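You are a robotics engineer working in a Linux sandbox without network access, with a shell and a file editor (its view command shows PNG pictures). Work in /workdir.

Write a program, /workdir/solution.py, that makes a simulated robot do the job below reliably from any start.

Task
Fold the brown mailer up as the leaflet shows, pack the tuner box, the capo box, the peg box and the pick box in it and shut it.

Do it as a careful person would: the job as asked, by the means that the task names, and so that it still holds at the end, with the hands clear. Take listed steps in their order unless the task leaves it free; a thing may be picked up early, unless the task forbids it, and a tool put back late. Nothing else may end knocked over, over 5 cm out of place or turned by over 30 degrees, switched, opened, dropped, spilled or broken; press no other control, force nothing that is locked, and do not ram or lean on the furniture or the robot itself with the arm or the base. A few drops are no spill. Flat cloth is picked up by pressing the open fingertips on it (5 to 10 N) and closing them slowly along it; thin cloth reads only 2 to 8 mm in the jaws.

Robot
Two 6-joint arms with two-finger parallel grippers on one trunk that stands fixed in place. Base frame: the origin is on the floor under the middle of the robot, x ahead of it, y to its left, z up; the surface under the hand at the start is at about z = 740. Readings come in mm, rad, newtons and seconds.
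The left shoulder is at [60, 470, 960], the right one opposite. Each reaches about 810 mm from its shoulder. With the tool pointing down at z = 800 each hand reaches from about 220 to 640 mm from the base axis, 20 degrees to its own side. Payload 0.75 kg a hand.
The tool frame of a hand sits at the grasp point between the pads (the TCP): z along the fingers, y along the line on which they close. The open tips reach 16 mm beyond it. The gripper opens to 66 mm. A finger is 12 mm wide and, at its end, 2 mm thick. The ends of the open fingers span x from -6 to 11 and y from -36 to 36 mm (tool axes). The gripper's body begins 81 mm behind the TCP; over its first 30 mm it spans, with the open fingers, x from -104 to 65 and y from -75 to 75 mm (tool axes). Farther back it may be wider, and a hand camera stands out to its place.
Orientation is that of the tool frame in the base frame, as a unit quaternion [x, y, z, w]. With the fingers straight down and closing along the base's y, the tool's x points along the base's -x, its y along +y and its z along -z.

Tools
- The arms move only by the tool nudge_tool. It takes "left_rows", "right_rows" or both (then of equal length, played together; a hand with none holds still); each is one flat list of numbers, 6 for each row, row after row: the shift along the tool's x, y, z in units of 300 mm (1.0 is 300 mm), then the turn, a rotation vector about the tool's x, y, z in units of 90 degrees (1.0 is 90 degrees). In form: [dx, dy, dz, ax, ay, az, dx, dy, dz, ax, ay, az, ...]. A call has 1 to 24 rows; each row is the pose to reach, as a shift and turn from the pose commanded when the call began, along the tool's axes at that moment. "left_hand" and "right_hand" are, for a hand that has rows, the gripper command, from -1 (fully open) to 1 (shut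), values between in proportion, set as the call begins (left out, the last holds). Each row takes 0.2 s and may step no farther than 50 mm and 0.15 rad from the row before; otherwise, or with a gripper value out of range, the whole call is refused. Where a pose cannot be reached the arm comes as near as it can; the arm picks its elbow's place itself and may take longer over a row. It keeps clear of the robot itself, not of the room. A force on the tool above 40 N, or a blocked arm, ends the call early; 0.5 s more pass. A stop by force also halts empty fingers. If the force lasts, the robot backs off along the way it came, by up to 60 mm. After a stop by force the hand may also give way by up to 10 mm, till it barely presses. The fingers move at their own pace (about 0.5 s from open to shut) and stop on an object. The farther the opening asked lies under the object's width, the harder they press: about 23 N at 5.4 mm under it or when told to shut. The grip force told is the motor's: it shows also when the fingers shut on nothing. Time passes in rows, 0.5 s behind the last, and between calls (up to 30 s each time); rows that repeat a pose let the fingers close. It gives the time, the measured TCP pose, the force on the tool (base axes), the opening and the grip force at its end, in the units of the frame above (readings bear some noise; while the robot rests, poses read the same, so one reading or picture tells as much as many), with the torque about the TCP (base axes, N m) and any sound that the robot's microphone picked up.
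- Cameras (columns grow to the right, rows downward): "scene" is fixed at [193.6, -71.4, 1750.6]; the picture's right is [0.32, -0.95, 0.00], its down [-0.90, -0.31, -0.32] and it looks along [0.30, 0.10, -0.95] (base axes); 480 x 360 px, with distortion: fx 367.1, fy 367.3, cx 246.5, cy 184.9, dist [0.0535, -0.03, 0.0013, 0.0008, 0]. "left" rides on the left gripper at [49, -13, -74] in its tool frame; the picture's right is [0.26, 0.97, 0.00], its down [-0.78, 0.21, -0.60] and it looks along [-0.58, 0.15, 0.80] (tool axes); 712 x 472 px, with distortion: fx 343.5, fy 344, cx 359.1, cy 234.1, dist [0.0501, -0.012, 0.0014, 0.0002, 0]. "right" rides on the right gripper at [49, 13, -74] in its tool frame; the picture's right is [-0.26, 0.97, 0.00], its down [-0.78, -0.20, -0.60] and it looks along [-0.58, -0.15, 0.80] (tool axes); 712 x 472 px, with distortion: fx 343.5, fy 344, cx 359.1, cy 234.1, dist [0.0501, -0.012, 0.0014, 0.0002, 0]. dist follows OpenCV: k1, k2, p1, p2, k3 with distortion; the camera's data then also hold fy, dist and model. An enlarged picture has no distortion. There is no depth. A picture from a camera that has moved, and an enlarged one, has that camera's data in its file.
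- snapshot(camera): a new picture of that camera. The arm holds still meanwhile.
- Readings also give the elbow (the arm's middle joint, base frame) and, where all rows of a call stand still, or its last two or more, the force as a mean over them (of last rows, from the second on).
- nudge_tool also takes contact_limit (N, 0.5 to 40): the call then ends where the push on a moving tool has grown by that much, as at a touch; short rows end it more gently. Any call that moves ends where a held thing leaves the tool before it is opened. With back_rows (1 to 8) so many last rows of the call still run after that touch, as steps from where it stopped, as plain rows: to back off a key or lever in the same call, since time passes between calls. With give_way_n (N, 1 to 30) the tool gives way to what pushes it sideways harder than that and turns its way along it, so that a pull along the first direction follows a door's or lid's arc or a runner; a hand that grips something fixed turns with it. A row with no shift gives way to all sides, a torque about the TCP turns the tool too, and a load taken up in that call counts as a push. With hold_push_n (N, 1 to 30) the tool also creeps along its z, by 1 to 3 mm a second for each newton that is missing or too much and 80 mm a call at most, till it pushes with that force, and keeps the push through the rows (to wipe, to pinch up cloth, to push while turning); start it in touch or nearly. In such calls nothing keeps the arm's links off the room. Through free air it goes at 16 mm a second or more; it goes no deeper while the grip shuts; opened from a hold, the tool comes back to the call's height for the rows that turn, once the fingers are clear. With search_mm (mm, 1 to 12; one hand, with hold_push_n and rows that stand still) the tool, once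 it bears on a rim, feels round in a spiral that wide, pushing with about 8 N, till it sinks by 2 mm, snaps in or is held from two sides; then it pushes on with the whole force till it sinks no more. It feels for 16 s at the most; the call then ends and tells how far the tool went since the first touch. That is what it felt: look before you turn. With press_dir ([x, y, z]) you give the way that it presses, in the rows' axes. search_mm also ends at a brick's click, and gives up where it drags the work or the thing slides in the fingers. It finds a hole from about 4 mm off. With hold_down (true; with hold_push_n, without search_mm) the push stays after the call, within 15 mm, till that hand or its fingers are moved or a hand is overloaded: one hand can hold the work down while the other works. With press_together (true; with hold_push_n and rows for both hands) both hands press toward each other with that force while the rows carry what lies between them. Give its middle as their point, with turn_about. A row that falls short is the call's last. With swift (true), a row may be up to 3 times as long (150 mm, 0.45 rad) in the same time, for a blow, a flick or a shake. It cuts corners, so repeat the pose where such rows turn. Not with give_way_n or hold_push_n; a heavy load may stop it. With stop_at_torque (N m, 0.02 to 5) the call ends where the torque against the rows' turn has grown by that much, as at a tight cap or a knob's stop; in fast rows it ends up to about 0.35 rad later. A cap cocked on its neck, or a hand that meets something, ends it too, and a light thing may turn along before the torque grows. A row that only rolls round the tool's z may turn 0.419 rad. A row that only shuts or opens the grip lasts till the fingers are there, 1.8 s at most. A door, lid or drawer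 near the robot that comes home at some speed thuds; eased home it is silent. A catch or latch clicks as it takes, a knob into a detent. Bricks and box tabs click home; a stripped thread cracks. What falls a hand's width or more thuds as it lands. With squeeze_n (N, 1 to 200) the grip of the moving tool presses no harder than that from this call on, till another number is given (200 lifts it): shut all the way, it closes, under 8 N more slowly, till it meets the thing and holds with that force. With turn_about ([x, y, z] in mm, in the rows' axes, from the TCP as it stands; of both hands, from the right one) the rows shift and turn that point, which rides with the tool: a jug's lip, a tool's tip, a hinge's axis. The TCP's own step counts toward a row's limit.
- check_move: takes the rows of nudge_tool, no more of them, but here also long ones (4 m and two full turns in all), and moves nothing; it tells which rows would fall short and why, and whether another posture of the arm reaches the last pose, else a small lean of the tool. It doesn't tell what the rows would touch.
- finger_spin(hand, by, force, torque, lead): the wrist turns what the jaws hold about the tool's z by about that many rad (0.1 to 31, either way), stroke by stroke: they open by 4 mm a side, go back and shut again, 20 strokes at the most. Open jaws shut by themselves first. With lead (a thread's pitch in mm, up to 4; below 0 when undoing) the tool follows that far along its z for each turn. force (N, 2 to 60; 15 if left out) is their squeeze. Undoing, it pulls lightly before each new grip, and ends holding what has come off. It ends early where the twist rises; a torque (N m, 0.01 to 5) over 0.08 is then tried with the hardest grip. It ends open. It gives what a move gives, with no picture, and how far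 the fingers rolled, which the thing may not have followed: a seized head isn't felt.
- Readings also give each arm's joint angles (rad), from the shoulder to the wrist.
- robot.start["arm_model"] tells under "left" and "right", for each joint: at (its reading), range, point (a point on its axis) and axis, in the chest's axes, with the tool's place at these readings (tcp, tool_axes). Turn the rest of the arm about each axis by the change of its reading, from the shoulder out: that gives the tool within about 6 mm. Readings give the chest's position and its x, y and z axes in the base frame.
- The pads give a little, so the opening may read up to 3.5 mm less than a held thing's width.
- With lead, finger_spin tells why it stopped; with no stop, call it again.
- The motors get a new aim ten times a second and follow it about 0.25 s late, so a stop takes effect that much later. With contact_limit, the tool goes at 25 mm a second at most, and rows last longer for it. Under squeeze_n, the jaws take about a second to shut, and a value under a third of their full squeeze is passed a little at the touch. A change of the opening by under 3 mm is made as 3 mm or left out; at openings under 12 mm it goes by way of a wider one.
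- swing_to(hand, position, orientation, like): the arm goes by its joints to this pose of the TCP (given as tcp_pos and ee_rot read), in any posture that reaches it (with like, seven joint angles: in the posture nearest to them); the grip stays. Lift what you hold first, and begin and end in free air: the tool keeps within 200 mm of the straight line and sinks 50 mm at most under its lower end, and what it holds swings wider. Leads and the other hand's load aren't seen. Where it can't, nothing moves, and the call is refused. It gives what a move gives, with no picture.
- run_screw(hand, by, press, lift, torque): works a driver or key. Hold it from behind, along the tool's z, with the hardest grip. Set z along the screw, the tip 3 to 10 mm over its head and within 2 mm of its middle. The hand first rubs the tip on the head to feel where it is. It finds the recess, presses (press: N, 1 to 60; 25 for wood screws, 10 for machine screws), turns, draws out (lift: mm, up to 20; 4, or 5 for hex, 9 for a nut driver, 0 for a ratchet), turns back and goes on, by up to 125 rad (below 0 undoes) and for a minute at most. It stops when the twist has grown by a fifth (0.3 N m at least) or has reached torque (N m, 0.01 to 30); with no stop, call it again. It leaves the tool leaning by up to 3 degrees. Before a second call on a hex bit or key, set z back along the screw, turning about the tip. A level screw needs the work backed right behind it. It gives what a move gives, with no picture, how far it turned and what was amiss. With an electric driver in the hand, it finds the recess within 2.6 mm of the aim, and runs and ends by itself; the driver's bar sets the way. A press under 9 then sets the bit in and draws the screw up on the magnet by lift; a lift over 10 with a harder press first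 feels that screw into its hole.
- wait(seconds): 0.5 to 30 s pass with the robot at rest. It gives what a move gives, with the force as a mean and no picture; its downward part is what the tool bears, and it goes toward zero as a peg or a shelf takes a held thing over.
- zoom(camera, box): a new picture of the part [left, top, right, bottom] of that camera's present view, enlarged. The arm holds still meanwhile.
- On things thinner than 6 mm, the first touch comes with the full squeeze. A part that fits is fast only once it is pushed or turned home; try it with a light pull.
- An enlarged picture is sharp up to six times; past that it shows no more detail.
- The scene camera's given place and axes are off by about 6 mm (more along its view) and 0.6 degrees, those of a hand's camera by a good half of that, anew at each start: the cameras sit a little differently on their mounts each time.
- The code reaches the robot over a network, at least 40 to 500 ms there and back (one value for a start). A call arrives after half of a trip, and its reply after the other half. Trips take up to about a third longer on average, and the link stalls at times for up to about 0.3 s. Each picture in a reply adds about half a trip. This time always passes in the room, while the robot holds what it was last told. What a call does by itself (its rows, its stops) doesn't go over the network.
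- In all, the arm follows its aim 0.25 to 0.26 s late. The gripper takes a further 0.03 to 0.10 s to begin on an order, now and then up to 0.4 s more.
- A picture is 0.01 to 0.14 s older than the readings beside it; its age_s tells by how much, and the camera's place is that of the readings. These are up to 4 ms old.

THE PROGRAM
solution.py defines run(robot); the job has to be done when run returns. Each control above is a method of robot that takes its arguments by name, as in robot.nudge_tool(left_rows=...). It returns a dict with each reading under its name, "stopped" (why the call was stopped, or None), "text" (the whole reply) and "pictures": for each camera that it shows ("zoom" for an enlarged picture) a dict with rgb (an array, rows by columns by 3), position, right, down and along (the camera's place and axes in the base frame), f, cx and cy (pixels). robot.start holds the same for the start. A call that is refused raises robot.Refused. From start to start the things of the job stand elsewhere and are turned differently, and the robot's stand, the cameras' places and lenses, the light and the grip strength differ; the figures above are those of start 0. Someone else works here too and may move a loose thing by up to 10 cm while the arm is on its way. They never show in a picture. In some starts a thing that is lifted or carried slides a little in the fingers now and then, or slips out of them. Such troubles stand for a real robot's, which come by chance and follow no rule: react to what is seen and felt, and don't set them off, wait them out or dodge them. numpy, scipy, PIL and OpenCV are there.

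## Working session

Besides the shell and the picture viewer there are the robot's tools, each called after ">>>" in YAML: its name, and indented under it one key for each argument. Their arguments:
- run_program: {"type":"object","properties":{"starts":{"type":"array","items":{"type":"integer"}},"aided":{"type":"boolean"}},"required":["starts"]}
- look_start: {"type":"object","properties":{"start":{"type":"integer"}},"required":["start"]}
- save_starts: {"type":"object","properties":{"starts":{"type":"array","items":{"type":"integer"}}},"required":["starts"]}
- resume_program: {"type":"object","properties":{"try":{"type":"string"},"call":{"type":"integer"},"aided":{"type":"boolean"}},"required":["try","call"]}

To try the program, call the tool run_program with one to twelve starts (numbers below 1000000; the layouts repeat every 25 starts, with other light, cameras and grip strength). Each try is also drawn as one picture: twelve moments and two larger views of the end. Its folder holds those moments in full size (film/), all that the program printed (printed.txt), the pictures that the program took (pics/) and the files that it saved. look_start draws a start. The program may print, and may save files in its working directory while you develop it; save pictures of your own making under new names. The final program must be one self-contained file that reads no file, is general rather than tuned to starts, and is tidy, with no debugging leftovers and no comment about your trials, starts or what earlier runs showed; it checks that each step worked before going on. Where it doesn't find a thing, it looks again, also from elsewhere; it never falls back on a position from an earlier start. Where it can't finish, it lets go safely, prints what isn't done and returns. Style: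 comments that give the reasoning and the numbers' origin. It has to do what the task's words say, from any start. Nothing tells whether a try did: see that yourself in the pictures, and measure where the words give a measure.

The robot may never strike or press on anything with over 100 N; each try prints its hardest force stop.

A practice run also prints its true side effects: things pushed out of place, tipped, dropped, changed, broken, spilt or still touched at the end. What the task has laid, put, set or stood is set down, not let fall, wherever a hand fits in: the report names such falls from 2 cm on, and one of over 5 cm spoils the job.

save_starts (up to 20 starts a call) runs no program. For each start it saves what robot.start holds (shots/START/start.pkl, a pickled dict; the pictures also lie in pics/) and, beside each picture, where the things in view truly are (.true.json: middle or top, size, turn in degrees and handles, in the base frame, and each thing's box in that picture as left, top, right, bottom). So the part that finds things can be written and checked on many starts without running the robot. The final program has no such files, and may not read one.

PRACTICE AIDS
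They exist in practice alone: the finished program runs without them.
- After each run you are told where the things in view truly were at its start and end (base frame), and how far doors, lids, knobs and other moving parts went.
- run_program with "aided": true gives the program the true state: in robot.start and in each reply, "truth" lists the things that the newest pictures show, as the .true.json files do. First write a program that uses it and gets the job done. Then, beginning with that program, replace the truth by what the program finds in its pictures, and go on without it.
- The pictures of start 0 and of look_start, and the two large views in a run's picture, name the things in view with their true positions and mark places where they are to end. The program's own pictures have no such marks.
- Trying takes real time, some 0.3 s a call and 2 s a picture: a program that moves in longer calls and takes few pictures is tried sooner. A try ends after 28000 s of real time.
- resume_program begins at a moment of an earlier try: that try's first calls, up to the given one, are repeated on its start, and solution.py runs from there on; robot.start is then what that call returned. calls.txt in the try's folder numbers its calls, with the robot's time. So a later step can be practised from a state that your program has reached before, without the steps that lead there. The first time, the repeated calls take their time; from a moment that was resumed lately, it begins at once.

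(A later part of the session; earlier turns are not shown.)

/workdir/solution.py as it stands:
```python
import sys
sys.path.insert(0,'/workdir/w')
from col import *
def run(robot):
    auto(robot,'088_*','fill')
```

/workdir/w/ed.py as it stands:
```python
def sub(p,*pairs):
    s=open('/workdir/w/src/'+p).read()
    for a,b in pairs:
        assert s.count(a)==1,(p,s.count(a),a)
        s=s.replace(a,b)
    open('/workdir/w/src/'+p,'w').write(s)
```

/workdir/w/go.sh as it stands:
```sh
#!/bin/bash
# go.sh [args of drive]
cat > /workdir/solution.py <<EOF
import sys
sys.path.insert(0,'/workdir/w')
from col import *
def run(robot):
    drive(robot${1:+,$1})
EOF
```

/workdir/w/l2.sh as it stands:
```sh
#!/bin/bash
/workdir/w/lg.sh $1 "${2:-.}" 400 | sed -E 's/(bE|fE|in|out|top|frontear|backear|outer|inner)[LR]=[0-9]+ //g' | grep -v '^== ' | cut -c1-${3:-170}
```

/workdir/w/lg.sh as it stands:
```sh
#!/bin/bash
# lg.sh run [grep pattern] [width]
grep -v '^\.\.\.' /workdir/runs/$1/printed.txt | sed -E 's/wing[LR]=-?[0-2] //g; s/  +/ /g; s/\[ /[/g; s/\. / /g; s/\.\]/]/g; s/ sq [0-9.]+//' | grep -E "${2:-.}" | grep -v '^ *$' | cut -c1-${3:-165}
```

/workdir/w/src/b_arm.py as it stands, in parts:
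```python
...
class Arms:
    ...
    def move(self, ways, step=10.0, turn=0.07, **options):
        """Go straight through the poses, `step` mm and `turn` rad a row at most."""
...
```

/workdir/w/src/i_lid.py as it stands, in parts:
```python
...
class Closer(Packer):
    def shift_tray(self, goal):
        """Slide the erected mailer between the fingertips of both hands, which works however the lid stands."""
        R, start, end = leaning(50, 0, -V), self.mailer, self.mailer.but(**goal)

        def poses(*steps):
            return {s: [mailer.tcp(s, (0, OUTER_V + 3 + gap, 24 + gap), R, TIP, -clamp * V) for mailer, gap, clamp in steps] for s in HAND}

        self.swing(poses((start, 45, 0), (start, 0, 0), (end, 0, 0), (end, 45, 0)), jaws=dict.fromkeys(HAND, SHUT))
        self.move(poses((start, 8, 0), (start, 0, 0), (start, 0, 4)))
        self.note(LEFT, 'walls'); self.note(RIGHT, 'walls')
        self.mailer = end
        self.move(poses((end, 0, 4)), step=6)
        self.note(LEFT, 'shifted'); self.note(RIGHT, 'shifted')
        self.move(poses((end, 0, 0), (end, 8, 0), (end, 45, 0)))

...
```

```bash
cd /workdir/w; ./l2.sh 089_start28 . 210
```

```text
resuming 088_start28 fill
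409 TRACK/1 x=391.8 yaw=-0.8 y=2.7 front=89 back=89 agree 0.46/1870 | TRUE @390,0,-1
412 walls l tip [-0.4 94.2 28.2] lag [0.4 2.1 -4.2] F [-4 6 2] w 0.0 @390,-1,-1
412 walls r tip [0.3 -93.5 26.5] lag [-0.3 -2.8 -2.5] F [0 -3 -0] w 0.0 @390,-1,-1
413 shifted l tip [0.5 93.4 26 ] lag [-0.5 2.9 -2 ] F [3 3 0] w 0.0 @439,-22,-4
413 shifted r tip [-0.6 -94.4 25.2] lag [0.6 -1.9 -1.2] F [-3 -5 -1] w 0.0 @439,-22,-4
419 TRACK/3 x=440.5 yaw=-3.4 y=-17.2 front=89 back=89 agree 0.46/1860 | TRUE @439,-22,-4
422 walls l tip [3.4 94 29.7] lag [-3.4 2.3 -5.7] F [4 3 -0] w 0.0 @440,-21,-4 z742 tilt1
422 walls r tip [3.2 -94.1 27.8] lag [-3.2 -2.2 -3.8] F [-0 -6 1] w 0.0 @440,-21,-4 z742 tilt1
423 shifted l tip [0.7 94.1 28 ] lag [-0.7 2.2 -4 ] F [2 3 -1] w 0.0 @445,-21,-4
423 shifted r tip [-0.6 -93.8 23.8] lag [0.6 -2.5 0.2] F [-2 -6 -0] w 0.0 @445,-21,-4
427 TRACK/1 x=446.4 yaw=-3.9 y=-17.5 front=89 back=89 agree 0.54/1932 | TRUE @445,-21,-4
430 walls l tip [2 93 30.3] lag [-2 3.3 -6.3] F [3 4 1] w 0.0 @446,-22,-4
430 walls r tip [4.9 -94.6 27.6] lag [-4.9 -1.7 -3.6] F [-0 -5 0] w 0.0 @446,-22,-4
431 shifted l tip [-0.7 93.6 27.4] lag [0.7 2.7 -3.4] F [-6 7 1] w 0.0 @449,-22,-4
431 shifted r tip [1.1 -94.2 25.3] lag [-1.1 -2.1 -1.3] F [-1 -6 0] w 0.0 @449,-22,-4
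435 TRACK/1 x=450.2 yaw=-3.6 y=-17.8 front=89 back=89 agree 0.54/1843 | TRUE @449,-22,-4
439 gripped l tip [59.3 48 179.9] lag [-0.8 2 -3.4] F [-2 1 -1] w 1.7 back=90 @449,-22,-4
441 turned l tip [46.7 48.2 163.4] lag [-0.2 1.8 -0.8] F [-2 2 6] w 1.7 back=90 flap=100 front=90 lid=2 @449,-21,-5 z744 tilt2
447 TRACK/1 x=449.3 yaw=-4.8 y=-17.6 front=89 back=89 flap=48 agree 0.45/1494 | TRUE @448,-21,-5
## make_flap 113s @448,-21,-5
450 walls l tip [5.3 93.3 31.9] lag [-5.3 3 -7.9] F [1 5 2] w 0.0 @449,-22,-5
450 walls r tip [2.4 -94.4 28.6] lag [-2.4 -1.9 -4.6] F [-0 -6 2] w 0.0 @449,-22,-5
451 shifted l tip [0.9 93.4 26.3] lag [-0.9 2.9 -2.3] F [1 4 -0] w 0.0 @450,-22,-4
451 shifted r tip [1 -94.6 25.9] lag [-1 -1.7 -1.9] F [-2 -5 -0] w 0.0 @450,-22,-4
455 TRACK/1 x=451.5 yaw=-4.3 y=-17.9 front=89 back=89 flap=48 agree 0.49/1338 | TRUE @450,-22,-4
458 gripped l tip [59.3 114.2 134.3] lag [-1.6 1.9 -3.1] F [-3 2 -1] w 1.7 flap=50 @451,-22,-5
458 gripped r tip [59.4 -114.1 131.2] lag [-1.7 -2 0.1] F [4 2 2] w 1.7 flap=50 @451,-22,-5
460 wings l tip [23.9 80.6 133.7] lag [-0.2 -0.3 -1.9] F [-2 3 0] w 2.8 flap=48 lid=1 wingL=90 wingR=89 @451,-22,-5
460 wings r tip [22.6 -80.6 130.9] lag [1.1 0.3 1 ] F [0 2 3] w 2.8 flap=48 lid=1 wingL=90 wingR=89 @451,-22,-5
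461 wings l tip [-21.3 80.5 77.4] lag [-0.3 -0.2 0.5] F [1 -2 1] w 2.5 wingL=90 wingR=88 @453,-22,-6
461 wings r tip [-22.6 -80.1 75.4] lag [1 -0.2 2.5] F [-0 0 2] w 2.8 wingL=90 wingR=88 @453,-22,-6
462 opened l tip [-22.3 81.7 73.9] lag [0.7 0.9 3.9] F [0 -3 -6] w 10.4 wingL=88 wingR=91 @448,-21,-3
463 off l tip [-51.8 153.2 109.6] lag [-0.4 0.6 1.1] F [1 -0 -1] w 10.4 flap=43 front=90 lid=52 wingL=88 wingR=91 @446,-20,-3
466 on lid l tip [-35.1 14.5 127.2] lag [-1 -2.5 1.4] F [-7 6 -0] w 0.0 flap=43 front=90 lid=52 wingL=88 wingR=91 @447,-20,-4
466 holds r tip [-25.6 -78.7 75.4] lag [4 -2.8 2.5] F [-2 -0 3] w 2.0 flap=43 front=90 lid=52 wingL=88 wingR=91 @447,-20,-4
468 off r tip [-50.8 -153.1 109.3] lag [-1.4 -0.7 1.4] F [0 1 -2] w 10.9 flap=43 front=90 lid=51 wingL=88 wingR=88 @446,-21,-4
469 pressed l tip [-42.8 12.7 115.6] lag [1.1 -0.7 4.7] F [-3 2 2] w 0.0 flap=43 front=90 lid=59 wingL=88 wingR=88 @447,-21,-4
472 off l tip [-19.1 10.6 182.5] lag [-1 1.4 -1.2] F [-7 5 -2] w 0.0 back=91 flap=43 front=90 lid=49 wingL=88 wingR=88 @447,-21,-4
478 TRACK/4 x=448.0 yaw=-3.7 y=-18.2 front=89 back=91 flap=45 lid=49 wingL=88 wingR=88 agree 0.38/0 0.70/21453 | TRUE flap=43 wingL=88 wingR=88 @447,-21,-4
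481 planted r tip [67.1 -66.9 4.1] lag [-2.6 2.9 -1.1] F [1 2 20] w 0.0 back=91 flap=43 front=90 lid=48 wingL=88 wingR=88 @446,-21,-4
482 flap l tip [-36.3 -54.6 97.1] lag [1.5 0.6 -0.5] F [-4 1 2] w 38.6 back=91 flap=116 front=90 lid=48 wingL=88 wingR=88 @447,-20,-4
482 stop r tip [67.1 -66.9 4.1] lag [-2.6 2.9 -1.1] F [1 1 20] w 0.0 back=91 flap=116 front=90 lid=48 wingL=88 wingR=88 @447,-20,-4
483 flap l tip [-44.8 -54.3 59.7] lag [2.3 0.3 2.6] F [-2 1 4] w 38.9 back=91 flap=115 front=90 lid=70 wingL=88 wingR=88 @447,-20,-5
483 stop r tip [67.1 -67 4.1] lag [-2.6 3 -1.1] F [1 2 20] w 0.0 back=91 flap=115 front=90 lid=70 wingL=88 wingR=88 @447,-20,-5
484 in l tip [-17.1 -54.3 74.2] lag [3.5 0.3 5.1] F [-4 4 2] w 46.2 back=91 flap=100 front=90 lid=76 wingL=88 wingR=88 @447,-20,-5
485 down l tip [-20.4 -51.6 55.8] lag [3.6 -2.4 7.6] F [-1 2 7] w 45.6 back=91 flap=88 front=89 lid=92 wingL=89 wingR=89 @446,-19,-5
486 off l tip [-36.7 -61.1 123 ] lag [-0.1 1.2 2.9] F [6 -6 -0] w 46.2 back=91 flap=88 front=89 lid=92 wingR=89 @446,-19,-5
492 TRACK/4 x=447.7 yaw=-4.5 y=-16.5 front=89 back=91 flap=89 lid=106 wingL=88 wingR=88 agree 0.55/0 0.77/21061 | TRUE wingR=89 @446,-19,-5
## shut 146s wingR=89 @446,-19,-5
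make_flap@447 shut@492
back=91 flap=88 front=89 lid=92 wingL=89 wingR=89
```

>>> resume_program:
  try: "088_start30"
  call: 430
  aided: true

```text
start 30: the program ran to its end; ended at 1470 s after 120 calls; force stops 0; side effects: none; picture: runs/090_start30/film.png
truly, at the start (base frame, mm): brown mailer middle [339.0, 17.0, 741.0], turned -106.0 degrees; tuner box middle [325.0, 284.0, 750.0], turned -77.0 degrees; brown mailer inside top [342.0, 16.0, 743.0], turned -106.0 degrees; capo box middle [405.0, 312.0, 749.0], turned -125.0 degrees; peg box middle [497.0, -269.0, 750.0], turned -112.0 degrees; pick box middle [374.0, -226.0, 749.0], turned -68.0 degrees; brown mailer right outer wall middle [304.0, -100.0, 741.0], turned to -0.0 degrees (shut 90.0, open 0.0); brown mailer right back ear middle [385.0, -116.0, 741.0], turned to 0.0 degrees (shut 90.0, open 0.0); brown mailer right wall top middle [295.0, -131.0, 741.0], turned to 0.0 degrees (shut 90.0, open 0.0); brown mailer right inner wall middle [286.0, -161.0, 741.0], turned to 0.0 degrees (shut 90.0, open 0.0); brown mailer right front ear middle [227.0, -69.0, 741.0], turned to -0.0 degrees (shut 90.0, open 0.0); brown mailer back wall middle [419.0, -7.0, 741.0], turned to -0.0 degrees (shut 90.0, open 0.0); brown mailer right lid wing middle [470.0, -129.0, 741.0], turned to 0.0 degrees (shut 90.0, open 0.0); brown mailer front wall middle [258.0, 41.0, 741.0], turned to 0.0 degrees (shut 90.0, open 0.0); brown mailer lid middle [498.0, -30.0, 741.0], turned to -0.0 degrees (shut 90.0, open 0.0); brown mailer left inner wall middle [391.0, 195.0, 741.0], turned to 0.0 degrees (shut 90.0, open 0.0)
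truly, at the end (base frame, mm): brown mailer right wall top middle [437.0, -104.0, 798.0], turned to 93.0 degrees (shut 90.0, open 0.0); brown mailer right outer wall middle [437.0, -108.0, 770.0], turned to 89.5 degrees (shut 90.0, open 0.0); brown mailer right inner wall middle [437.0, -101.0, 770.0], turned to 86.3 degrees (shut 90.0, open 0.0); brown mailer right lid wing middle [438.0, -97.0, 775.0], turned to 88.9 degrees (shut 90.0, open 0.0); brown mailer left wall top middle [457.0, 75.0, 798.0], turned to 92.2 degrees (shut 90.0, open 0.0); brown mailer left outer wall middle [457.0, 78.0, 770.0], turned to 89.5 degrees (shut 90.0, open 0.0); brown mailer left inner wall middle [457.0, 71.0, 770.0], turned to 87.1 degrees (shut 90.0, open 0.0); brown mailer left lid wing middle [457.0, 67.0, 775.0], turned to 88.9 degrees (shut 90.0, open 0.0)
truly, parts that move: brown mailer right outer wall turns from 90 (shut) to 0 (open) degrees: -0 at the start, -0.1 to 90.4 on the way, 89.5 at the end; brown mailer right back ear turns from 90 (shut) to 0 (open) degrees: 0 at the start, -24.6 to 146.5 on the way, 89.5 at the end; brown mailer right wall top turns from 90 (shut) to 0 (open) degrees: 0 at the start, -2.5 to 98.6 on the way, 93 at the end; brown mailer right inner wall turns from 90 (shut) to 0 (open) degrees: 0 at the start, -0.1 to 98.6 on the way, 86.3 at the end; brown mailer right front ear turns from 90 (shut) to 0 (open) degrees: -0 at the start, -41.9 to 148.2 on the way, 89.5 at the end; brown mailer back wall turns from 90 (shut) to 0 (open) degrees: -0 at the start, -0.1 to 146.6 on the way, 91.2 at the end; brown mailer right lid wing turns from 90 (shut) to 0 (open) degrees: 0 at the start, -4.8 to 91.7 on the way, 88.9 at the end; brown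 mailer front wall turns from 90 (shut) to 0 (open) degrees: 0 at the start, 0 to 150.1 on the way, 89.2 at the end
own l tip [-21.4 -50.1  54.5] lag [ 4.6 -3.9  8.9] F [ 7. -7.  6.] w 44.6 sq 0.0 back=91 bER=90 flap=88 front=89 inR=86 lid=91 outR=90 topR=93 wingL=89 wingR=89 @447,-15,-6
544 off l tip [-38.  -59.  118.9] lag [ 1.1 -1.   7.1] F [ 6. -5. -1.] w 45.0 sq 0.1 back=91 bER=90 flap=88 front=89 inR=86 lid=91 outR=90 topL=92 topR=93 wingR=89 @447,-15,-6
550 TRACK/4 x=445.1 yaw=-6.6 y=-15.3 front=89 back=91 frontearR=90 backearR=90 frontearL=90 backearL=90 outerL=90 topL=90 innerL=90 outerR=90 topR=90 innerR=90 flap=89 lid=105 wingL=88 wingR=88 agree 0.50/2656 0.74/23925 | TRUE bEL=90 bER=90 inL=87 inR=86 outL=90 outR=90 topL=92 topR=93 wingL=89 wingR=89 @447,-15,-6
== mark shut call 550
## shut 113s bEL=90 bER=90 inL=87 inR=86 outL=90 outR=90 topL=92 topR=93 wingL=89 wingR=89 @447,-15,-6



                                                                                                                                                                                                                                                                                                                                                                                                                                                                                                                                                                                                                                                                                                                                                                                                                                                                                                                                                                                                                                                                                                                                                                                                                                                                                                                                                                                                                                                                                                                                                 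           
[make_flap@471: the mailer could not be slid into reach] make_flap@514 shut@550
back=91 bEL=90 bER=90 flap=88 front=89 fEL=90 fER=90 inL=87 inR=86 lid=91 outL=90 outR=90 topL=92 topR=93 wingL=89 wingR=89
```

```bash
cd /workdir/w; ./l2.sh 090_start30 'walls|shifted|TRACK|XX|Trouble|on lid|pressed|off' 200; grep -n -A22 'def shift_tray' bak/086/i_lid.py; cat src/b_arm.py
```

```text
431 TRACK/1 x=385.9 yaw=-0.0 y=14.7 front=89 back=89 agree 0.49/2770 | TRUE @387,14,0
434 walls l tip [1 94.9 28.2] lag [-1 1.4 -4.2] F [-2 5 2] w 0.0 @389,16,0
434 walls r tip [3.1 -92.3 30.8] lag [-3.1 -4 -6.8] F [0 -4 1] w 0.0 @389,16,0
435 shifted l tip [-0.1 93.6 26.9] lag [0.1 2.7 -2.9] F [-6 5 1] w 0.0 @420,-15,-5
435 shifted r tip [-0.7 -93.9 24.9] lag [0.7 -2.4 -0.9] F [-2 -4 0] w 0.0 @420,-15,-5
441 TRACK/3 x=418.3 yaw=-5.2 y=-13.9 front=89 back=89 agree 0.63/6235 | TRUE @420,-15,-5
444 walls l tip [0.6 94 27.9] lag [-0.6 2.3 -3.9] F [-4 6 2] w 0.0 @421,-14,-5
444 walls r tip [1.6 -93.3 28.3] lag [-1.6 -3 -4.3] F [1 -2 1] w 0.0 @421,-14,-5
445 shifted l tip [0.3 93 26.8] lag [-0.3 3.3 -2.8] F [-4 5 0] w 0.0 @429,-16,-6
445 shifted r tip [0.3 -94.2 25.6] lag [-0.3 -2.1 -1.6] F [-0 -5 0] w 0.0 @429,-16,-6
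451 TRACK/3 x=427.3 yaw=-5.6 y=-15.0 front=89 back=89 agree 0.57/5428 | TRUE @429,-16,-5
454 walls l tip [0.4 93.8 29.1] lag [-0.4 2.5 -5.1] F [-2 5 1] w 0.0 @431,-15,-6
454 walls r tip [2 -93.2 28.9] lag [-2 -3.1 -4.9] F [0 -6 2] w 0.0 @431,-15,-6
455 shifted l tip [-1.8 93.2 26.6] lag [1.8 3.1 -2.6] F [-5 5 1] w 0.0 @435,-16,-5
455 shifted r tip [0.8 -94 26.2] lag [-0.8 -2.3 -2.2] F [-0 -3 0] w 0.0 @435,-16,-5
461 TRACK/3 x=433.0 yaw=-5.2 y=-15.8 front=89 back=89 agree 0.63/5208 | TRUE @435,-16,-5
464 walls l tip [-1 93 29.1] lag [1 3.3 -5.1] F [-1 5 1] w 0.0 @436,-17,-5
464 walls r tip [2.9 -94.3 28.3] lag [-2.9 -2 -4.3] F [3 -3 -0] w 0.0 @436,-17,-5
465 shifted l tip [-1 93.3 26.1] lag [1 3 -2.1] F [-2 5 0] w 0.0 @445,-17,-5
465 shifted r tip [1.5 -94 27.9] lag [-1.5 -2.3 -3.9] F [2 -4 0] w 0.0 @445,-17,-5
471 TRACK/3 x=442.3 yaw=-5.0 y=-16.5 front=89 back=89 agree 0.60/5576 | TRUE @445,-17,-5
XX 471 ['make_flap:110', 'place_for_lid:106']
Trouble: the mailer could not be slid into reach
478 TRACK/1 x=442.4 yaw=-5.0 y=-16.9 front=89 back=89 agree 0.60/4377 | TRUE @445,-17,-5
481 walls l tip [1.8 93.8 30.5] lag [-1.8 2.5 -6.5] F [-5 6 1] w 0.0 @446,-17,-5
481 walls r tip [3 -93.3 29.2] lag [-3 -3 -5.2] F [-0 -3 0] w 0.0 @446,-17,-5
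482 shifted l tip [-1 94.2 27.3] lag [1 2.1 -3.3] F [1 4 -1] w 0.0 @448,-17,-4
482 shifted r tip [-0 -93.1 26.3] lag [0 -3.2 -2.3] F [-4 -5 0] w 0.0 @448,-17,-4
486 TRACK/1 x=446.1 yaw=-4.6 y=-16.2 front=89 back=89 agree 0.58/5349 | TRUE @448,-17,-4
489 walls l tip [2.1 93.2 29.1] lag [-2.1 3.1 -5.1] F [5 3 0] w 0.0 @450,-17,-4
489 walls r tip [4.8 -93.7 31 ] lag [-4.8 -2.6 -7 ] F [1 -4 2] w 0.0 @450,-17,-4
490 shifted l tip [-1.6 93.8 26.4] lag [1.6 2.5 -2.4] F [-2 5 0] w 0.0 @451,-17,-4
490 shifted r tip [0.6 -93.4 27.2] lag [-0.6 -2.9 -3.2] F [-3 -4 -0] w 0.0 @451,-17,-4
494 TRACK/1 x=448.9 yaw=-4.1 y=-17.4 front=89 back=89 agree 0.51/5266 | TRUE @451,-17,-4
497 walls l tip [2.4 94.7 29.7] lag [-2.4 1.6 -5.7] F [-7 7 2] w 0.0 @453,-16,-4
497 walls r tip [2.6 -92.2 30.1] lag [-2.6 -4.1 -6.1] F [-2 -5 1] w 0.0 @453,-16,-4
498 shifted l tip [-0.8 94.3 26.7] lag [0.8 2 -2.7] F [-7 5 1] w 0.0 @453,-17,-4
498 shifted r tip [0.3 -92.9 26.5] lag [-0.3 -3.4 -2.5] F [1 -2 0] w 0.0 @453,-17,-4
502 TRACK/1 x=451.0 yaw=-4.3 y=-16.5 front=89 back=89 agree 0.60/5220 | TRUE @453,-17,-4
514 TRACK/1 x=450.8 yaw=-5.6 y=-16.2 front=89 back=89 flap=48 lid=2 agree 0.49/4508 | TRUE flap=47 @453,-16,-5
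522 off l tip [-52.4 154.5 109 ] lag [0.2 -0.7 1.6] F [1 -1 -1] w 10.6 flap=46 front=90 lid=51 wingL=88 wingR=91 @448,-14,-4
524 on lid l tip [-35.3 15.4 127.4] lag [-0.8 -3.4 1.2] F [0 1 2] w 0.0 flap=46 front=90 lid=51 wingL=88 wingR=91 @449,-15,-4
526 off r tip [-53.2 -154 110.7] lag [1 0.2 -0 ] F [1 2 -3] w 10.8 flap=46 front=90 lid=51 wingL=88 wingR=88 @448,-16,-5
527 pressed l tip [-43.1 14.2 116.2] lag [1.4 -2.2 4 ] F [-1 1 1] w 0.0 flap=46 front=90 lid=58 wingL=88 wingR=88 @448,-16,-5
530 off l tip [-20.5 13 176.3] lag [0.4 -1 5.1] F [-5 3 -4] w 0.0 back=91 flap=46 front=90 lid=48 wingL=88 wingR=88 @448,-16,-5
536 TRACK/4 x=444.7 yaw=-5.5 y=-16.3 front=89 back=91 flap=48 lid=48 wingL=88 wingR=88 agree 0.57/2825 0.40/24157 | TRUE flap=46 wingL=88 wingR=88 @448,-16,-5
544 off l tip [-38 -59 118.9] lag [1.1 -1 7.1] F [6 -5 -1] w 45.0 back=91 flap=88 front=89 lid=91 wingR=89 @447,-15,-6
550 TRACK/4 x=445.1 yaw=-6.6 y=-15.3 front=89 back=91 flap=89 lid=105 wingL=88 wingR=88 agree 0.50/2656 0.74/23925 | TRUE wingL=89 wingR=89 @447,-15,-6
10:    def shift_tray(self, goal):
11-        """Slide the erected mailer by its side walls."""
12-        R, start = leaning(4, 9, -V), self.mailer
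13-        v = OUTER_V - 4
14-
15-        def poses(*steps):
16-            return {s: [mailer.tcp(s, (ALONG, v, z), R, TIP) for mailer, z in steps] for s in HAND}
17-
18-        self.mailer = start.but(**goal)
19-        self.swing(poses((start, 125), (start, 38), (self.mailer, 38)), jaws=dict.fromkeys(HAND, 40))
20-        self.move(poses((start, 38)), step=14)
21-        self.grip(dict.fromkeys(HAND, SHUT), squeeze_n=200)
22-        self.note(LEFT, 'walls'); self.note(RIGHT, 'walls')
23-        self.move(poses((self.mailer, 38)), step=6)
24-        self.grip(dict.fromkeys(HAND, 30))
25-        self.move(poses((self.mailer, 110)), step=16)
26-
27-    def crease_flap(self):
28-        """Take the flap between the jaws and turn it about its crease, which puts no force on the lid."""
29-        R = frame(-U * cos(52) - V * sin(52), -UP)
30-
31-        def pose(flap, short=0, push=NO_PUSH):
32-            return self.mailer.but(flap=flap).riding(LEFT, 'flap', (FLAP_U + 12, 50), R, TIP + [0, 0, short], push)
from a_geom import *
# --------------------------------------------------------------------------
# Kinematics. Link lengths and ranges are those of robot.start["arm_model"];
# its third joint never moves and is left out.
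# --------------------------------------------------------------------------
LOW = np.array([-3.054, -1.815, 0.035, -3.054, -1.832, -3.054])
HIGH = np.array([3.054, 1.222, 3.107, 3.054, 2.199, 3.054])
WRIST_DOWN = np.array([0, 0, 0, 0, 1.5, 0])      # picks the unflipped wrist
DOWN = frame(-UP, [0, 1, 0])

# A joint stops short of its aim by its friction (rad), and sags by its load
# (rad per mm of lever); both are the lag of its reading behind its command.
# Together they cost about 8 mm at the fingertips, so every command leads by them.
FRICTION = np.array([2.7, 11.5, 6.5, 2.5, 2.5, 2.5]) * 1e-3
SAG = np.array([0, 38, 24, 25, 25, 0]) * 1e-6
# Stiffness of the joints (N mm per rad), from the force read against their lag.
STIFFNESS = np.array([65, 200, 190, 15, 45, 10]) * 1e3
NO_PUSH = np.zeros(3)


def shoulder(side):
    return np.array([60.0, 470.0 * side, 960.0])


def chain(side, q):
    """Points on the joint axes, the axes, and the pose of the TCP."""
    s, top = -side, shoulder(side)
    waist = rot_z(s * q[0])
    upper = waist @ rot_y(q[1])
    fore = upper @ rot_y(q[2])
    rolled = fore @ rot_z(s * q[3])
    tool = rolled @ rot_y(q[4]) @ rot_z(s * q[5])
    elbow = top + upper @ [60, 0, 300]
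    wrist = elbow + 300 * fore[:, 2]
    points = np.array([top, top, elbow, elbow, wrist, wrist])
    axes = np.array([s * UP, waist[:, 1], waist[:, 1], s * fore[:, 2], rolled[:, 1], s * tool[:, 2]])
    return points, axes, wrist + 200 * tool[:, 2], tool


def forward(side, q):
    return chain(side, q)[2:]


def postures(side, p, R):
    """Both wrist postures that give the pose, with the elbow up."""
    s, w = -side, p - 200 * R[:, 2] - shoulder(side)
    upper, bend = np.hypot(60, 300), np.arctan2(60, 300)
    c = (w @ w - upper ** 2 - 300 ** 2) / (600 * upper)
    if abs(c) > 1:
        return []
    e = np.arccos(c)
    q0 = np.arctan2(w[1], w[0])
    q1 = np.arctan2(np.hypot(w[0], w[1]), w[2]) - np.arctan2(300 * np.sin(e), upper + 300 * c) - bend
    M = (rot_z(q0) @ rot_y(q1 + e + bend)).T @ R
    q3, q4, q5 = np.arctan2(M[1, 2], M[0, 2]), np.arccos(np.clip(M[2, 2], -1, 1)), np.arctan2(M[2, 1], -M[2, 0])
    return [np.array([s * q0, q1, e + bend, s * q3, q4, s * q5]),
            np.array([s * q0, q1, e + bend, wrap(s * q3 + np.pi), -q4, wrap(s * q5 + np.pi)])]


def lead(side, q, push=NO_PUSH):
    """How far the command has to lead the joints to bear the arm's weight and push (N) with the fingertips."""
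    points, axes, tcp, tool = chain(side, q)
    load = np.array([tcp, points[4], tcp, tcp, tcp, tcp])
    return (SAG * np.cross(axes, load - points)[:, 2]
            + np.cross(axes, tcp + 16 * tool[:, 2] - points) @ push / STIFFNESS)


def joint_line(start, end, count=60):
    """Joints turning evenly, but the two rolls wait while the wrist is stretched: there a pose doesn't tell them apart."""
    line = np.linspace(start, end, count)
    progress = np.r_[0, np.cumsum(np.clip(np.abs(line[1:, 4]) - 0.2, 1e-3, 0.3))]
    line[:, [3, 5]] = start[[3, 5]] + np.outer(progress / progress[-1], (end - start)[[3, 5]])
    return line


def paced(lines):
    """Rows along these joint lines. A row may step 50 mm and 0.15 rad; a third of that is left for the friction term."""
    rows = 0
    for side, line in lines.items():
        poses = [forward(side, q) for q in line]
        rows = np.maximum(rows, [max(np.linalg.norm(a[0] - b[0]) / 32, np.linalg.norm(rotvec(a[1].T @ b[1])) / 0.11, jump / 0.2)
                                 for a, b, jump in zip(poses, poses[1:], np.abs(np.diff(line, axis=0)).max(1))])
    rows = np.r_[0, np.cumsum(rows + 1e-6)]
    at = np.linspace(0, rows[-1], 2 + int(rows[-1]))[1:]
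    return {side: [(q, NO_PUSH) for q in interp1d(rows, line, axis=0)(at)] for side, line in lines.items()}


# What calibration finds for an arm, and how large each part may be: joint zeros
# (rad), the shoulder's place (mm) and lean (rad), the camera's place and turn.
ERROR_SPREAD = np.array([0.02, 0.01, 0.015, 0.05, 0.04, 0.05, 3, 3, 3, 0.007, 0.007,
                         3, 3, 3, 0.005, 0.005, 0.005])


# A TCP's place and axes, and the force (N) that the fingertips are to exert there.
Pose = namedtuple('Pose', 'p R push', defaults=[NO_PUSH])
# Out of the scene camera's view of the work; ASIDE is farther out.
PARKED = {side: Pose(np.array([290.0, 390.0 * side, 1010.0]), DOWN) for side in HAND}
ASIDE = {side: Pose(np.array([140.0, 700.0 * side, 1000.0]), rot_z(1.0 * side) @ DOWN) for side in HAND}


def between(a, b, t):
    a, b = Pose(*a), Pose(*b)
    return Pose(a.p + t * (b.p - a.p), a.R @ rot(t * rotvec(a.R.T @ b.R)), a.push + t * (b.push - a.push))


def steps_between(a, b, step, turn):
    """Rows needed at `step` mm, `turn` rad and 6 N a row."""
    a, b = Pose(*a), Pose(*b)
    return 1 + int(max(np.linalg.norm(b.p - a.p) / step, np.linalg.norm(rotvec(a.R.T @ b.R)) / turn,
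                       np.linalg.norm(b.push - a.push) / 6))


def moved(pose, by, push=NO_PUSH):
    return Pose(pose[0] + by, pose[1], push)


def withdrawn(pose, by):
    """The pose drawn back along the fingers."""
    return moved(pose, -by * pose[1][:, 2])


class Arm:
    """One arm: its readings, its last command and its calibration."""

    def __init__(self, side, start):
        self.side, self.name = side, HAND[side]
        self.errors = np.zeros(len(ERROR_SPREAD))
        self.read(start)
        self.wanted = self.q.copy()             # what the joints should read
        self.push = NO_PUSH
        self.command = self.q + lead(side, self.q)
        self.in_step = False                    # is `command` known exactly?
        picture = start['pictures'][self.name]
        p, R = forward(side, self.q)
        view = np.column_stack([picture['right'], picture['down'], picture['along']])
        self.mount = R.T @ (picture['position'] - p), Rotation.from_matrix(R.T @ view).as_matrix()

    def read(self, reply):
        """Take the readings; the TCP reading refines the rounded joint angles."""
        q = np.delete(np.array(reply[self.name + '_joint angles']), 2)
        p = np.array(reply[self.name + '_tcp_pos'])
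        R = Rotation.from_quat(reply[self.name + '_ee_rot']).as_matrix()
        points, axes, tcp, tool = chain(self.side, q)
        J = np.vstack([np.cross(axes, tcp - points).T, 100 * axes.T, 30 * np.eye(6)])
        miss = np.r_[p - tcp, 100 * rotvec(R @ tool.T), np.zeros(6)]
        self.q = q + np.linalg.lstsq(J, miss, rcond=None)[0]
        self.width, self.squeeze = reply[self.name + '_width'], reply[self.name + '_grip_force']
        self.force = np.array(reply[self.name + '_wrist_force'])

    def pose(self, q=None, errors=None):
        """Where the TCP truly is at these joint readings (by default the present ones)."""
        errors = self.errors if errors is None else errors
        p, R = forward(self.side, (self.q if q is None else q) + errors[:6])
        lean, top = rot([*errors[9:11], 0]), shoulder(self.side)
        return lean @ (p - top) + top + errors[6:9], lean @ R

    def aim(self):
        """Where the TCP was last sent."""
        return Pose(*self.pose(self.wanted), self.push)

    def postures(self, pose):
        """All joint readings within range that put the TCP at a true pose."""
        lean, top = rot([*self.errors[9:11], 0]).T, shoulder(self.side)
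        found = postures(self.side, lean @ (pose[0] - top - self.errors[6:9]) + top, lean @ pose[1])
        found = [q - self.errors[:6] for q in found]
        return [q for q in found if (q > LOW + 0.03).all() and (q < HIGH - 0.03).all()]

    def joints_for(self, pose, near=WRIST_DOWN):
        """The posture nearest to `near`, or None if the pose is out of reach."""
        return min(self.postures(pose), key=lambda q: np.abs(q - near).sum(), default=None)

    def follow(self, q, pose):
        """The joints at a pose close to that of q."""
        found = self.joints_for(pose, q)
        if found is None or np.abs(found - q).max() > 1:
            raise Trouble('the %s hand cannot reach %s' % (self.name, np.round(pose[0])))
        return found

    def can_follow(self, q, way):
        """Can the arm go straight through these poses, when it is at the first with the joints q?"""
        try:
            for a, b in zip(way, way[1:]):
                for t in np.linspace(0, 1, 1 + steps_between(a, b, 15, 0.07))[1:]:
                    q = self.follow(q, between(a, b, t))
        except Trouble:
            return False
        return True

    def posture_for(self, way):
        """The nearest posture at the first pose from which the arm can follow all the others, or None."""
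        starts = sorted(self.postures(way[0]), key=lambda q: np.abs(q - self.wanted).sum() + abs(q[3]))
        return next((q for q in starts if self.can_follow(q, way)), None)

    def camera(self, picture, q=None, errors=None):
        """The picture with its camera put where it truly was."""
        errors = self.errors if errors is None else errors
        p, R = self.pose(q, errors)
        view = R @ rot(errors[14:]) @ self.mount[1]
        return dict(picture, position=p + R @ (self.mount[0] + errors[11:14]),
                    right=view[:, 0], down=view[:, 1], along=view[:, 2])


class Arms:
    """Moves both arms along true paths. A `ways` maps a side to its poses."""

    def __init__(self, robot):
        self.robot = robot
        self.arm = {side: Arm(side, robot.start) for side in HAND}
        self.heard = []                         # words for the sounds since this was last emptied
        # A scene camera that stands far to one side looks through that arm's parking place.
        eye = robot.start['pictures']['scene']['position']
        self.parking = {side: ASIDE[side] if eye[1] * side > 400 else PARKED[side] for side in HAND}

    def take(self, reply):
        for arm in self.arm.values():
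            arm.read(reply)
        self.heard += re.findall(r'\w+', ' '.join(re.findall(r'heard: (.*)', reply['text'])))
        return reply

    def synchronise(self, arm):
        """Rows count from the last command, which is never reported; swing_to sets it outright."""
        p, R = forward(arm.side, arm.command)
        try:
            self.take(self.robot.swing_to(hand=arm.name, position=p.tolist(), orientation=Rotation.from_matrix(R).as_quat().tolist(),
                                          like=np.insert(arm.command, 2, 0).tolist()))
            arm.in_step = True
        except self.robot.Refused:
            arm.in_step = False

    def send(self, paths, **options):
        """Run paths of (joints, push), one entry a row. Returns the rows done and why it stopped, or None."""
        count = max(len(path) for path in paths.values())
        plans = {}
        for side, path in paths.items():
            path = [(self.arm[side].wanted, self.arm[side].push), *path, *[path[-1]] * (count + 2 - len(path))]
            aims = np.array([q + lead(side, q, push) for q, push in path])
            way = np.clip(np.diff(aims, axis=0) / 3e-4, -1, 1)
            way[-2] = way[-3]                   # push till the joints are there, then relax
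            plans[side] = [(*step, aim + FRICTION * w) for step, aim, w in zip(path[1:], aims[1:], way)]
        for part in np.array_split(np.arange(count + 2), (count + 25) // 24):
            for side, plan in plans.items():
                arm = self.arm[side]
                p0, R0 = forward(side, arm.command)
                poses = [forward(side, plan[i][2]) for i in part]
                rows = [np.r_[R0.T @ (p - p0) / 300, rotvec(R0.T @ R) / (np.pi / 2)] for p, R in poses]
                options[arm.name + '_rows'] = np.concatenate(rows).tolist()
            reply = self.take(self.robot.nudge_tool(**options))
            stopped = reply['stopped'] or ('out of reach' in reply['text'] and 'a row fell short')
            if stopped:
                for arm in self.arm.values():   # a stop drops the commands of both arms
                    arm.wanted, arm.push, arm.command = arm.q, NO_PUSH, arm.q + lead(arm.side, arm.q)
                for arm in self.arm.values():
                    self.synchronise(arm)
                row = re.search(r'row (\d+)', stopped)
                return part[0] + (int(row.group(1)) - 1 if row else 0), stopped
            for side, plan in plans.items():
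                self.arm[side].wanted, self.arm[side].push, self.arm[side].command = plan[part[-1]]
        return count, None

    def play(self, paths, jaws=None, **options):
        """Like send, with jaw openings in mm. It goes on after a harmless stop on the path.

        The force read includes up to 20 N of joint friction, so a firm press that is meant can
        trip the limit; it is then taken up again a little softer. Any other stop is trouble."""
        for side, width in (jaws or {}).items():
            options[HAND[side] + '_hand'] = float(np.clip(1 - width / 33, -1, 1))
        holding = {side: [(arm.wanted, arm.push)] for side, arm in self.arm.items() if arm.push.any()}
        for _ in range(3):
            done, stopped = self.send(paths, **options)
            if not stopped:
                return
            paths = {side: path[max(0, min(done - 1, len(path) - 1)):] for side, path in {**holding, **paths}.items()}
            off = max(np.linalg.norm(forward(side, path[0][0])[0] - forward(side, self.arm[side].q)[0]) for side, path in paths.items())
            if 'left the tool' in stopped and off < 25:
                continue                        # a panel that springs away from the jaws counts as lost, too
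            if 'force' not in stopped or off > 15 or not holding and not any(path[0][1].any() for path in paths.values()):
                break
            paths = {side: [(path[0][0], 0.4 * path[0][1])] + [(q, 0.85 * push) for q, push in path] for side, path in paths.items()}
        raise Trouble('the move was stopped: ' + stopped)

    def move(self, ways, step=10.0, turn=0.07, **options):
        """Go straight through the poses, `step` mm and `turn` rad a row at most."""
        now = {side: self.arm[side].aim() for side in ways}
        paths = {side: [(self.arm[side].wanted, self.arm[side].push)] for side in ways}
        for k in range(max(len(way) for way in ways.values())):
            goal = {side: way[min(k, len(way) - 1)] for side, way in ways.items()}
            n = max(steps_between(now[side], goal[side], step, turn) for side in ways)
            for side, path in paths.items():
                for t in np.arange(1, n + 1) / n:
                    pose = between(now[side], goal[side], t)
                    path.append((self.arm[side].follow(path[-1][0], pose), pose.push))
            now = goal
        self.play({side: path[1:] for side, path in paths.items()}, **options)

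    def free_line(self, arm, goal):
        """The joints' way to a posture when nothing is in the way."""
        return joint_line(arm.wanted, goal, 120)

    def first_in_reach(self, side, ways):
        """The first of several ways that the arm can follow, else the last."""
        for way in ways:
            if self.arm[side].posture_for(way) is not None:
                break
        return way

    def swing(self, ways, **options):
        """Go through free air to the first pose of each way, in a posture that allows the rest of it."""
        goals = {side: self.arm[side].posture_for(way) for side, way in ways.items()}
        for side, q in goals.items():
            if q is None:
                raise Trouble('the %s hand cannot work at %s' % (HAND[side], np.round(ways[side][0][0])))
        # With the wrist stretched, the robot's own solver may lose a row; it is then tried anew from there.
        for tries_left in (3, 2, 1, 0):
            try:
                self.play(paced({side: self.free_line(self.arm[side], q) for side, q in goals.items()}), **options)
                break
            except Trouble as trouble:
                if not tries_left or 'fell short' not in str(trouble):
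                    raise
        for side, q in goals.items():
            arm = self.arm[side]
            if not arm.in_step or np.abs(arm.q - q).max() > 0.5:
                self.synchronise(arm)

    def grip(self, jaws, **options):
        """Set the openings (mm) and give the fingers time to get there."""
        self.play({side: [(self.arm[side].wanted, self.arm[side].push)] * 3 for side in jaws}, jaws, **options)

    def park(self, *sides):
        """Take the hands up and out of the scene camera's view of the work."""
        self.swing({side: [self.parking[side]] for side in sides or HAND})
```

```bash
cd /workdir/w; python - <<'E'
from ed import sub
sub('i_lid.py',("self.move(poses((start, 8, 0), (start, 0, 0), (start, 0, 4)))","self.move(poses((start, 8, 0), (start, 0, 0), (start, 0, 11)))"),
("self.move(poses((end, 0, 4)), step=6)","self.move(poses((end, 0, 11)), step=6)"),
("(0, OUTER_V + 3 + gap, 24 + gap)","(0, OUTER_V + 2 + gap, 20 + gap)"))
E
sed -n 9,24p src/i_lid.py; cat src/a_geom.py | sed -n 1,78p
```

```text
    def shift_tray(self, goal):
        """Slide the erected mailer between the fingertips of both hands, which works however the lid stands."""
        R, start, end = leaning(50, 0, -V), self.mailer, self.mailer.but(**goal)

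        def poses(*steps):
            return {s: [mailer.tcp(s, (0, OUTER_V + 2 + gap, 20 + gap), R, TIP, -clamp * V) for mailer, gap, clamp in steps] for s in HAND}

        self.swing(poses((start, 45, 0), (start, 0, 0), (end, 0, 0), (end, 45, 0)), jaws=dict.fromkeys(HAND, SHUT))
        self.move(poses((start, 8, 0), (start, 0, 0), (start, 0, 11)))
        self.note(LEFT, 'walls'); self.note(RIGHT, 'walls')
        self.mailer = end
        self.move(poses((end, 0, 11)), step=6)
        self.note(LEFT, 'shifted'); self.note(RIGHT, 'shifted')
        self.move(poses((end, 0, 0), (end, 8, 0), (end, 45, 0)))

"""Fold a roll-end mailer, pack four small boxes in it and shut it.

The flat blank serves as a target on which both arms and all cameras are calibrated. From
then on a jointed model of the mailer is fitted to a new picture after every step, and all
fingertip paths are laid out in the mailer's own axes.

Three things about the card shape every move:
- It is light and slides at a touch, so one hand holds it while the other folds.
- It lies too flat to get under, so a panel is first pinched between crease and edge.
- A crease springs back by about half, so each is folded well past where it is to stay.
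"""
import re
from collections import namedtuple

import numpy as np
import cv2
from scipy.interpolate import interp1d
from scipy.ndimage import map_coordinates
from scipy.optimize import least_squares
from scipy.spatial.transform import Rotation

# --------------------------------------------------------------------------
# Small geometry helpers. Lengths are in mm throughout.
# --------------------------------------------------------------------------
TABLE = 740.0                          # height of the table top, from the task
UP = np.array([0.0, 0.0, 1.0])
MIRROR = np.diag([1.0, -1.0, 1.0])
LEFT, RIGHT = 1, -1                    # a side is the sign of y
HAND = {LEFT: 'left', RIGHT: 'right'}


class Trouble(Exception):
    """A step could not be done; the text says which."""


def sin(deg):
    return np.sin(np.radians(deg))


def cos(deg):
    return np.cos(np.radians(deg))


def unit(v):
    v = np.asarray(v, float)
    return v / np.linalg.norm(v)


def rot(v):
    """Rotation matrix of a rotation vector."""
    return cv2.Rodrigues(np.asarray(v, float))[0]


def rotvec(R):
    return Rotation.from_matrix(R).as_rotvec()


def rot_y(a):
    c, s = np.cos(a), np.sin(a)
    return np.array([[c, 0, s], [0, 1, 0], [-s, 0, c]])


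def rot_z(a):
    c, s = np.cos(a), np.sin(a)
    return np.array([[c, -s, 0], [s, c, 0], [0, 0, 1]])


def wrap(a):
    return (a + np.pi) % (2 * np.pi) - np.pi


def frame(z, y):
    """Tool axes with the fingers along z, closing as nearly along y as can be."""
    z = unit(z)
    y = unit(y - z * np.dot(y, z))
    return np.column_stack([np.cross(y, z), y, z])
```

>>> resume_program:
  try: "088_start30"
  call: 430
  aided: true

```text
start 30: the program ran to its end; ended at 1315 s after 58 calls; force stops 0; side effects: none; picture: runs/091_start30/film.png
truly, at the start (base frame, mm): brown mailer middle [339.0, 17.0, 741.0], turned -106.0 degrees; tuner box middle [325.0, 284.0, 750.0], turned -77.0 degrees; brown mailer inside top [342.0, 16.0, 743.0], turned -106.0 degrees; capo box middle [405.0, 312.0, 749.0], turned -125.0 degrees; peg box middle [497.0, -269.0, 750.0], turned -112.0 degrees; pick box middle [374.0, -226.0, 749.0], turned -68.0 degrees; brown mailer right outer wall middle [304.0, -100.0, 741.0], turned to -0.0 degrees (shut 90.0, open 0.0); brown mailer right back ear middle [385.0, -116.0, 741.0], turned to 0.0 degrees (shut 90.0, open 0.0); brown mailer right wall top middle [295.0, -131.0, 741.0], turned to 0.0 degrees (shut 90.0, open 0.0); brown mailer right inner wall middle [286.0, -161.0, 741.0], turned to 0.0 degrees (shut 90.0, open 0.0); brown mailer right front ear middle [227.0, -69.0, 741.0], turned to -0.0 degrees (shut 90.0, open 0.0); brown mailer back wall middle [419.0, -7.0, 741.0], turned to -0.0 degrees (shut 90.0, open 0.0); brown mailer right lid wing middle [470.0, -129.0, 741.0], turned to 0.0 degrees (shut 90.0, open 0.0); brown mailer front wall middle [258.0, 41.0, 741.0], turned to 0.0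 degrees (shut 90.0, open 0.0); brown mailer lid middle [498.0, -30.0, 741.0], turned to -0.0 degrees (shut 90.0, open 0.0); brown mailer left inner wall middle [391.0, 195.0, 741.0], turned to 0.0 degrees (shut 90.0, open 0.0)
truly, at the end (base frame, mm): brown mailer right wall top middle [451.0, -107.0, 798.0], turned to 93.5 degrees (shut 90.0, open 0.0); brown mailer right outer wall middle [450.0, -111.0, 770.0], turned to 89.5 degrees (shut 90.0, open 0.0); brown mailer right inner wall middle [451.0, -104.0, 770.0], turned to 85.8 degrees (shut 90.0, open 0.0); brown mailer right lid wing middle [452.0, -100.0, 775.0], turned to 88.9 degrees (shut 90.0, open 0.0); brown mailer left wall top middle [469.0, 72.0, 798.0], turned to 92.8 degrees (shut 90.0, open 0.0); brown mailer left outer wall middle [470.0, 75.0, 770.0], turned to 89.5 degrees (shut 90.0, open 0.0); brown mailer left inner wall middle [469.0, 68.0, 770.0], turned to 86.5 degrees (shut 90.0, open 0.0); brown mailer left lid wing middle [469.0, 64.0, 775.0], turned to 88.9 degrees (shut 90.0, open 0.0)
truly, parts that move: brown mailer right outer wall turns from 90 (shut) to 0 (open) degrees: -0 at the start, -0 to 90.4 on the way, 89.5 at the end; brown mailer right back ear turns from 90 (shut) to 0 (open) degrees: 0 at the start, 0 to 0 on the way, 0 at the end; brown mailer right wall top turns from 90 (shut) to 0 (open) degrees: 0 at the start, 0 to 93.7 on the way, 93.5 at the end; brown mailer right inner wall turns from 90 (shut) to 0 (open) degrees: 0 at the start, 0 to 85.8 on the way, 85.8 at the end; brown mailer right front ear turns from 90 (shut) to 0 (open) degrees: -0 at the start, -0 to -0 on the way, -0 at the end; brown mailer back wall turns from 90 (shut) to 0 (open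) degrees: -0 at the start, -0 to 91.3 on the way, 91.2 at the end; brown mailer right lid wing turns from 90 (shut) to 0 (open) degrees: 0 at the start, 0 to 91.1 on the way, 88.9 at the end; brown mailer front wall turns from 90 (shut) to 0 (open) degrees: 0 at the start, 0 to 89.6 on the way, 89.1 at the end
front=90 inR=86 lid=76 outR=90 topL=93 topR=94 wingL=88 wingR=88 @460,-17,-6
481 down l tip [-21.6 -51.3  54.7] lag [ 4.7 -2.7  8.6] F [ 5. -5.  5.] w 45.8 sq 0.1 back=91 flap=88 front=89 inR=86 lid=91 outR=90 topL=93 topR=94 wingL=89 wingR=89 @460,-18,-6
482 off l tip [-37.8 -59.6 122. ] lag [ 1.  -0.3  4. ] F [-4.  3. -3.] w 46.2 sq 0.2 back=91 flap=88 front=89 inR=86 lid=91 outR=90 topL=93 topR=94 wingL=89 wingR=89 @460,-18,-6
488 TRACK/4 x=458.0 yaw=-6.1 y=-18.2 front=89 back=91 frontearR=90 backearR=90 frontearL=90 backearL=90 outerL=90 topL=90 innerL=90 outerR=90 topR=90 innerR=90 flap=89 lid=106 wingL=88 wingR=88 agree 0.50/3162 0.79/25263 | TRUE inL=86 inR=86 outL=90 outR=90 topL=93 topR=94 wingL=89 wingR=89 @460,-18,-6
== mark shut call 488
## shut 116s inL=86 inR=86 outL=90 outR=90 topL=93 topR=94 wingL=89 wingR=89 @460,-18,-6



                                                                                                                                                                                                                                                                                                                                                                                                                                                                                                                                                                                                                                                                                                                                                                                                                                                                                                                                                                                                                                                                                                                                                                                                                                                                                   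                                                                                                                                                                                                                                                                         
make_flap@451 shut@488
back=91 bEL=90 bER=90 flap=88 front=89 fEL=90 fER=90 inL=86 inR=86 lid=91 outL=90 outR=90 topL=93 topR=94 wingL=89 wingR=89
```

```bash
cd /workdir/w; ./l2.sh 091_start30 'walls|shifted|TRACK|XX|Trouble|on lid|pressed|off' 200; ./go.sh
```

```text
431 TRACK/1 x=385.9 yaw=-0.0 y=14.7 front=89 back=89 agree 0.48/2770 | TRUE @387,14,0
434 walls l tip [8.2 93.1 29.4] lag [-8.2 2.2 -9.4] F [-2 15 2] w 0.0 back=89 front=89 @393,15,0 z745 tilt3
434 walls r tip [7.5 -93.8 27.3] lag [-7.5 -1.5 -7.3] F [-1 -14 0] w 0.0 back=89 front=89 @393,15,0 z745 tilt3
435 shifted l tip [4.8 93.8 25.9] lag [-4.8 1.5 -5.9] F [-2 14 0] w 0.0 back=89 front=89 @462,-18,-4 z743 tilt1
435 shifted r tip [6.5 -93 25.7] lag [-6.5 -2.3 -5.7] F [1 -13 0] w 0.0 back=89 front=89 @462,-18,-4 z743 tilt1
439 TRACK/1 x=458.1 yaw=-4.1 y=-18.5 front=89 back=89 agree 0.62/5087 | TRUE @460,-19,-4
451 TRACK/1 x=459.5 yaw=-4.8 y=-19.1 front=89 back=89 flap=48 agree 0.47/4793 | TRUE flap=49 @461,-20,-4
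459 off l tip [-51.7 153.9 110.2] lag [-0.5 -0.1 0.5] F [1 1 -0] w 11.5 flap=45 front=90 lid=52 wingL=88 wingR=91 @459,-19,-4
462 on lid l tip [-35.7 12.8 126.3] lag [-0.5 -0.8 2.3] F [9 -7 5] w 0.0 back=91 flap=45 front=90 lid=52 wingL=88 wingR=91 @459,-19,-4
464 off r tip [-52 -154.8 109.9] lag [-0.2 0.9 0.8] F [0 -0 -1] w 10.8 flap=44 front=90 lid=52 wingL=88 wingR=88 @459,-19,-4
465 pressed l tip [-42.7 12.7 115.5] lag [1.1 -0.7 4.8] F [-1 1 1] w 0.0 flap=44 front=90 lid=58 wingL=88 wingR=88 @459,-19,-4
468 off l tip [-21 13.1 172.8] lag [0.8 -1.1 8.5] F [10 -8 -0] w 0.0 back=91 flap=44 front=90 lid=48 wingL=88 wingR=88 @459,-19,-4
474 TRACK/4 x=457.6 yaw=-4.4 y=-20.2 front=89 back=91 flap=48 lid=48 wingL=88 wingR=88 agree 0.42/3162 0.67/24904 | TRUE flap=44 lid=48 wingL=88 wingR=88 @459,-19,-4
482 off l tip [-37.8 -59.6 122 ] lag [1 -0.3 4 ] F [-4 3 -3] w 46.2 back=91 flap=88 front=89 lid=91 wingL=89 wingR=89 @460,-18,-6
488 TRACK/4 x=458.0 yaw=-6.1 y=-18.2 front=89 back=91 flap=89 lid=106 wingL=88 wingR=88 agree 0.50/3162 0.79/25263 | TRUE wingL=89 wingR=89 @460,-18,-6
```

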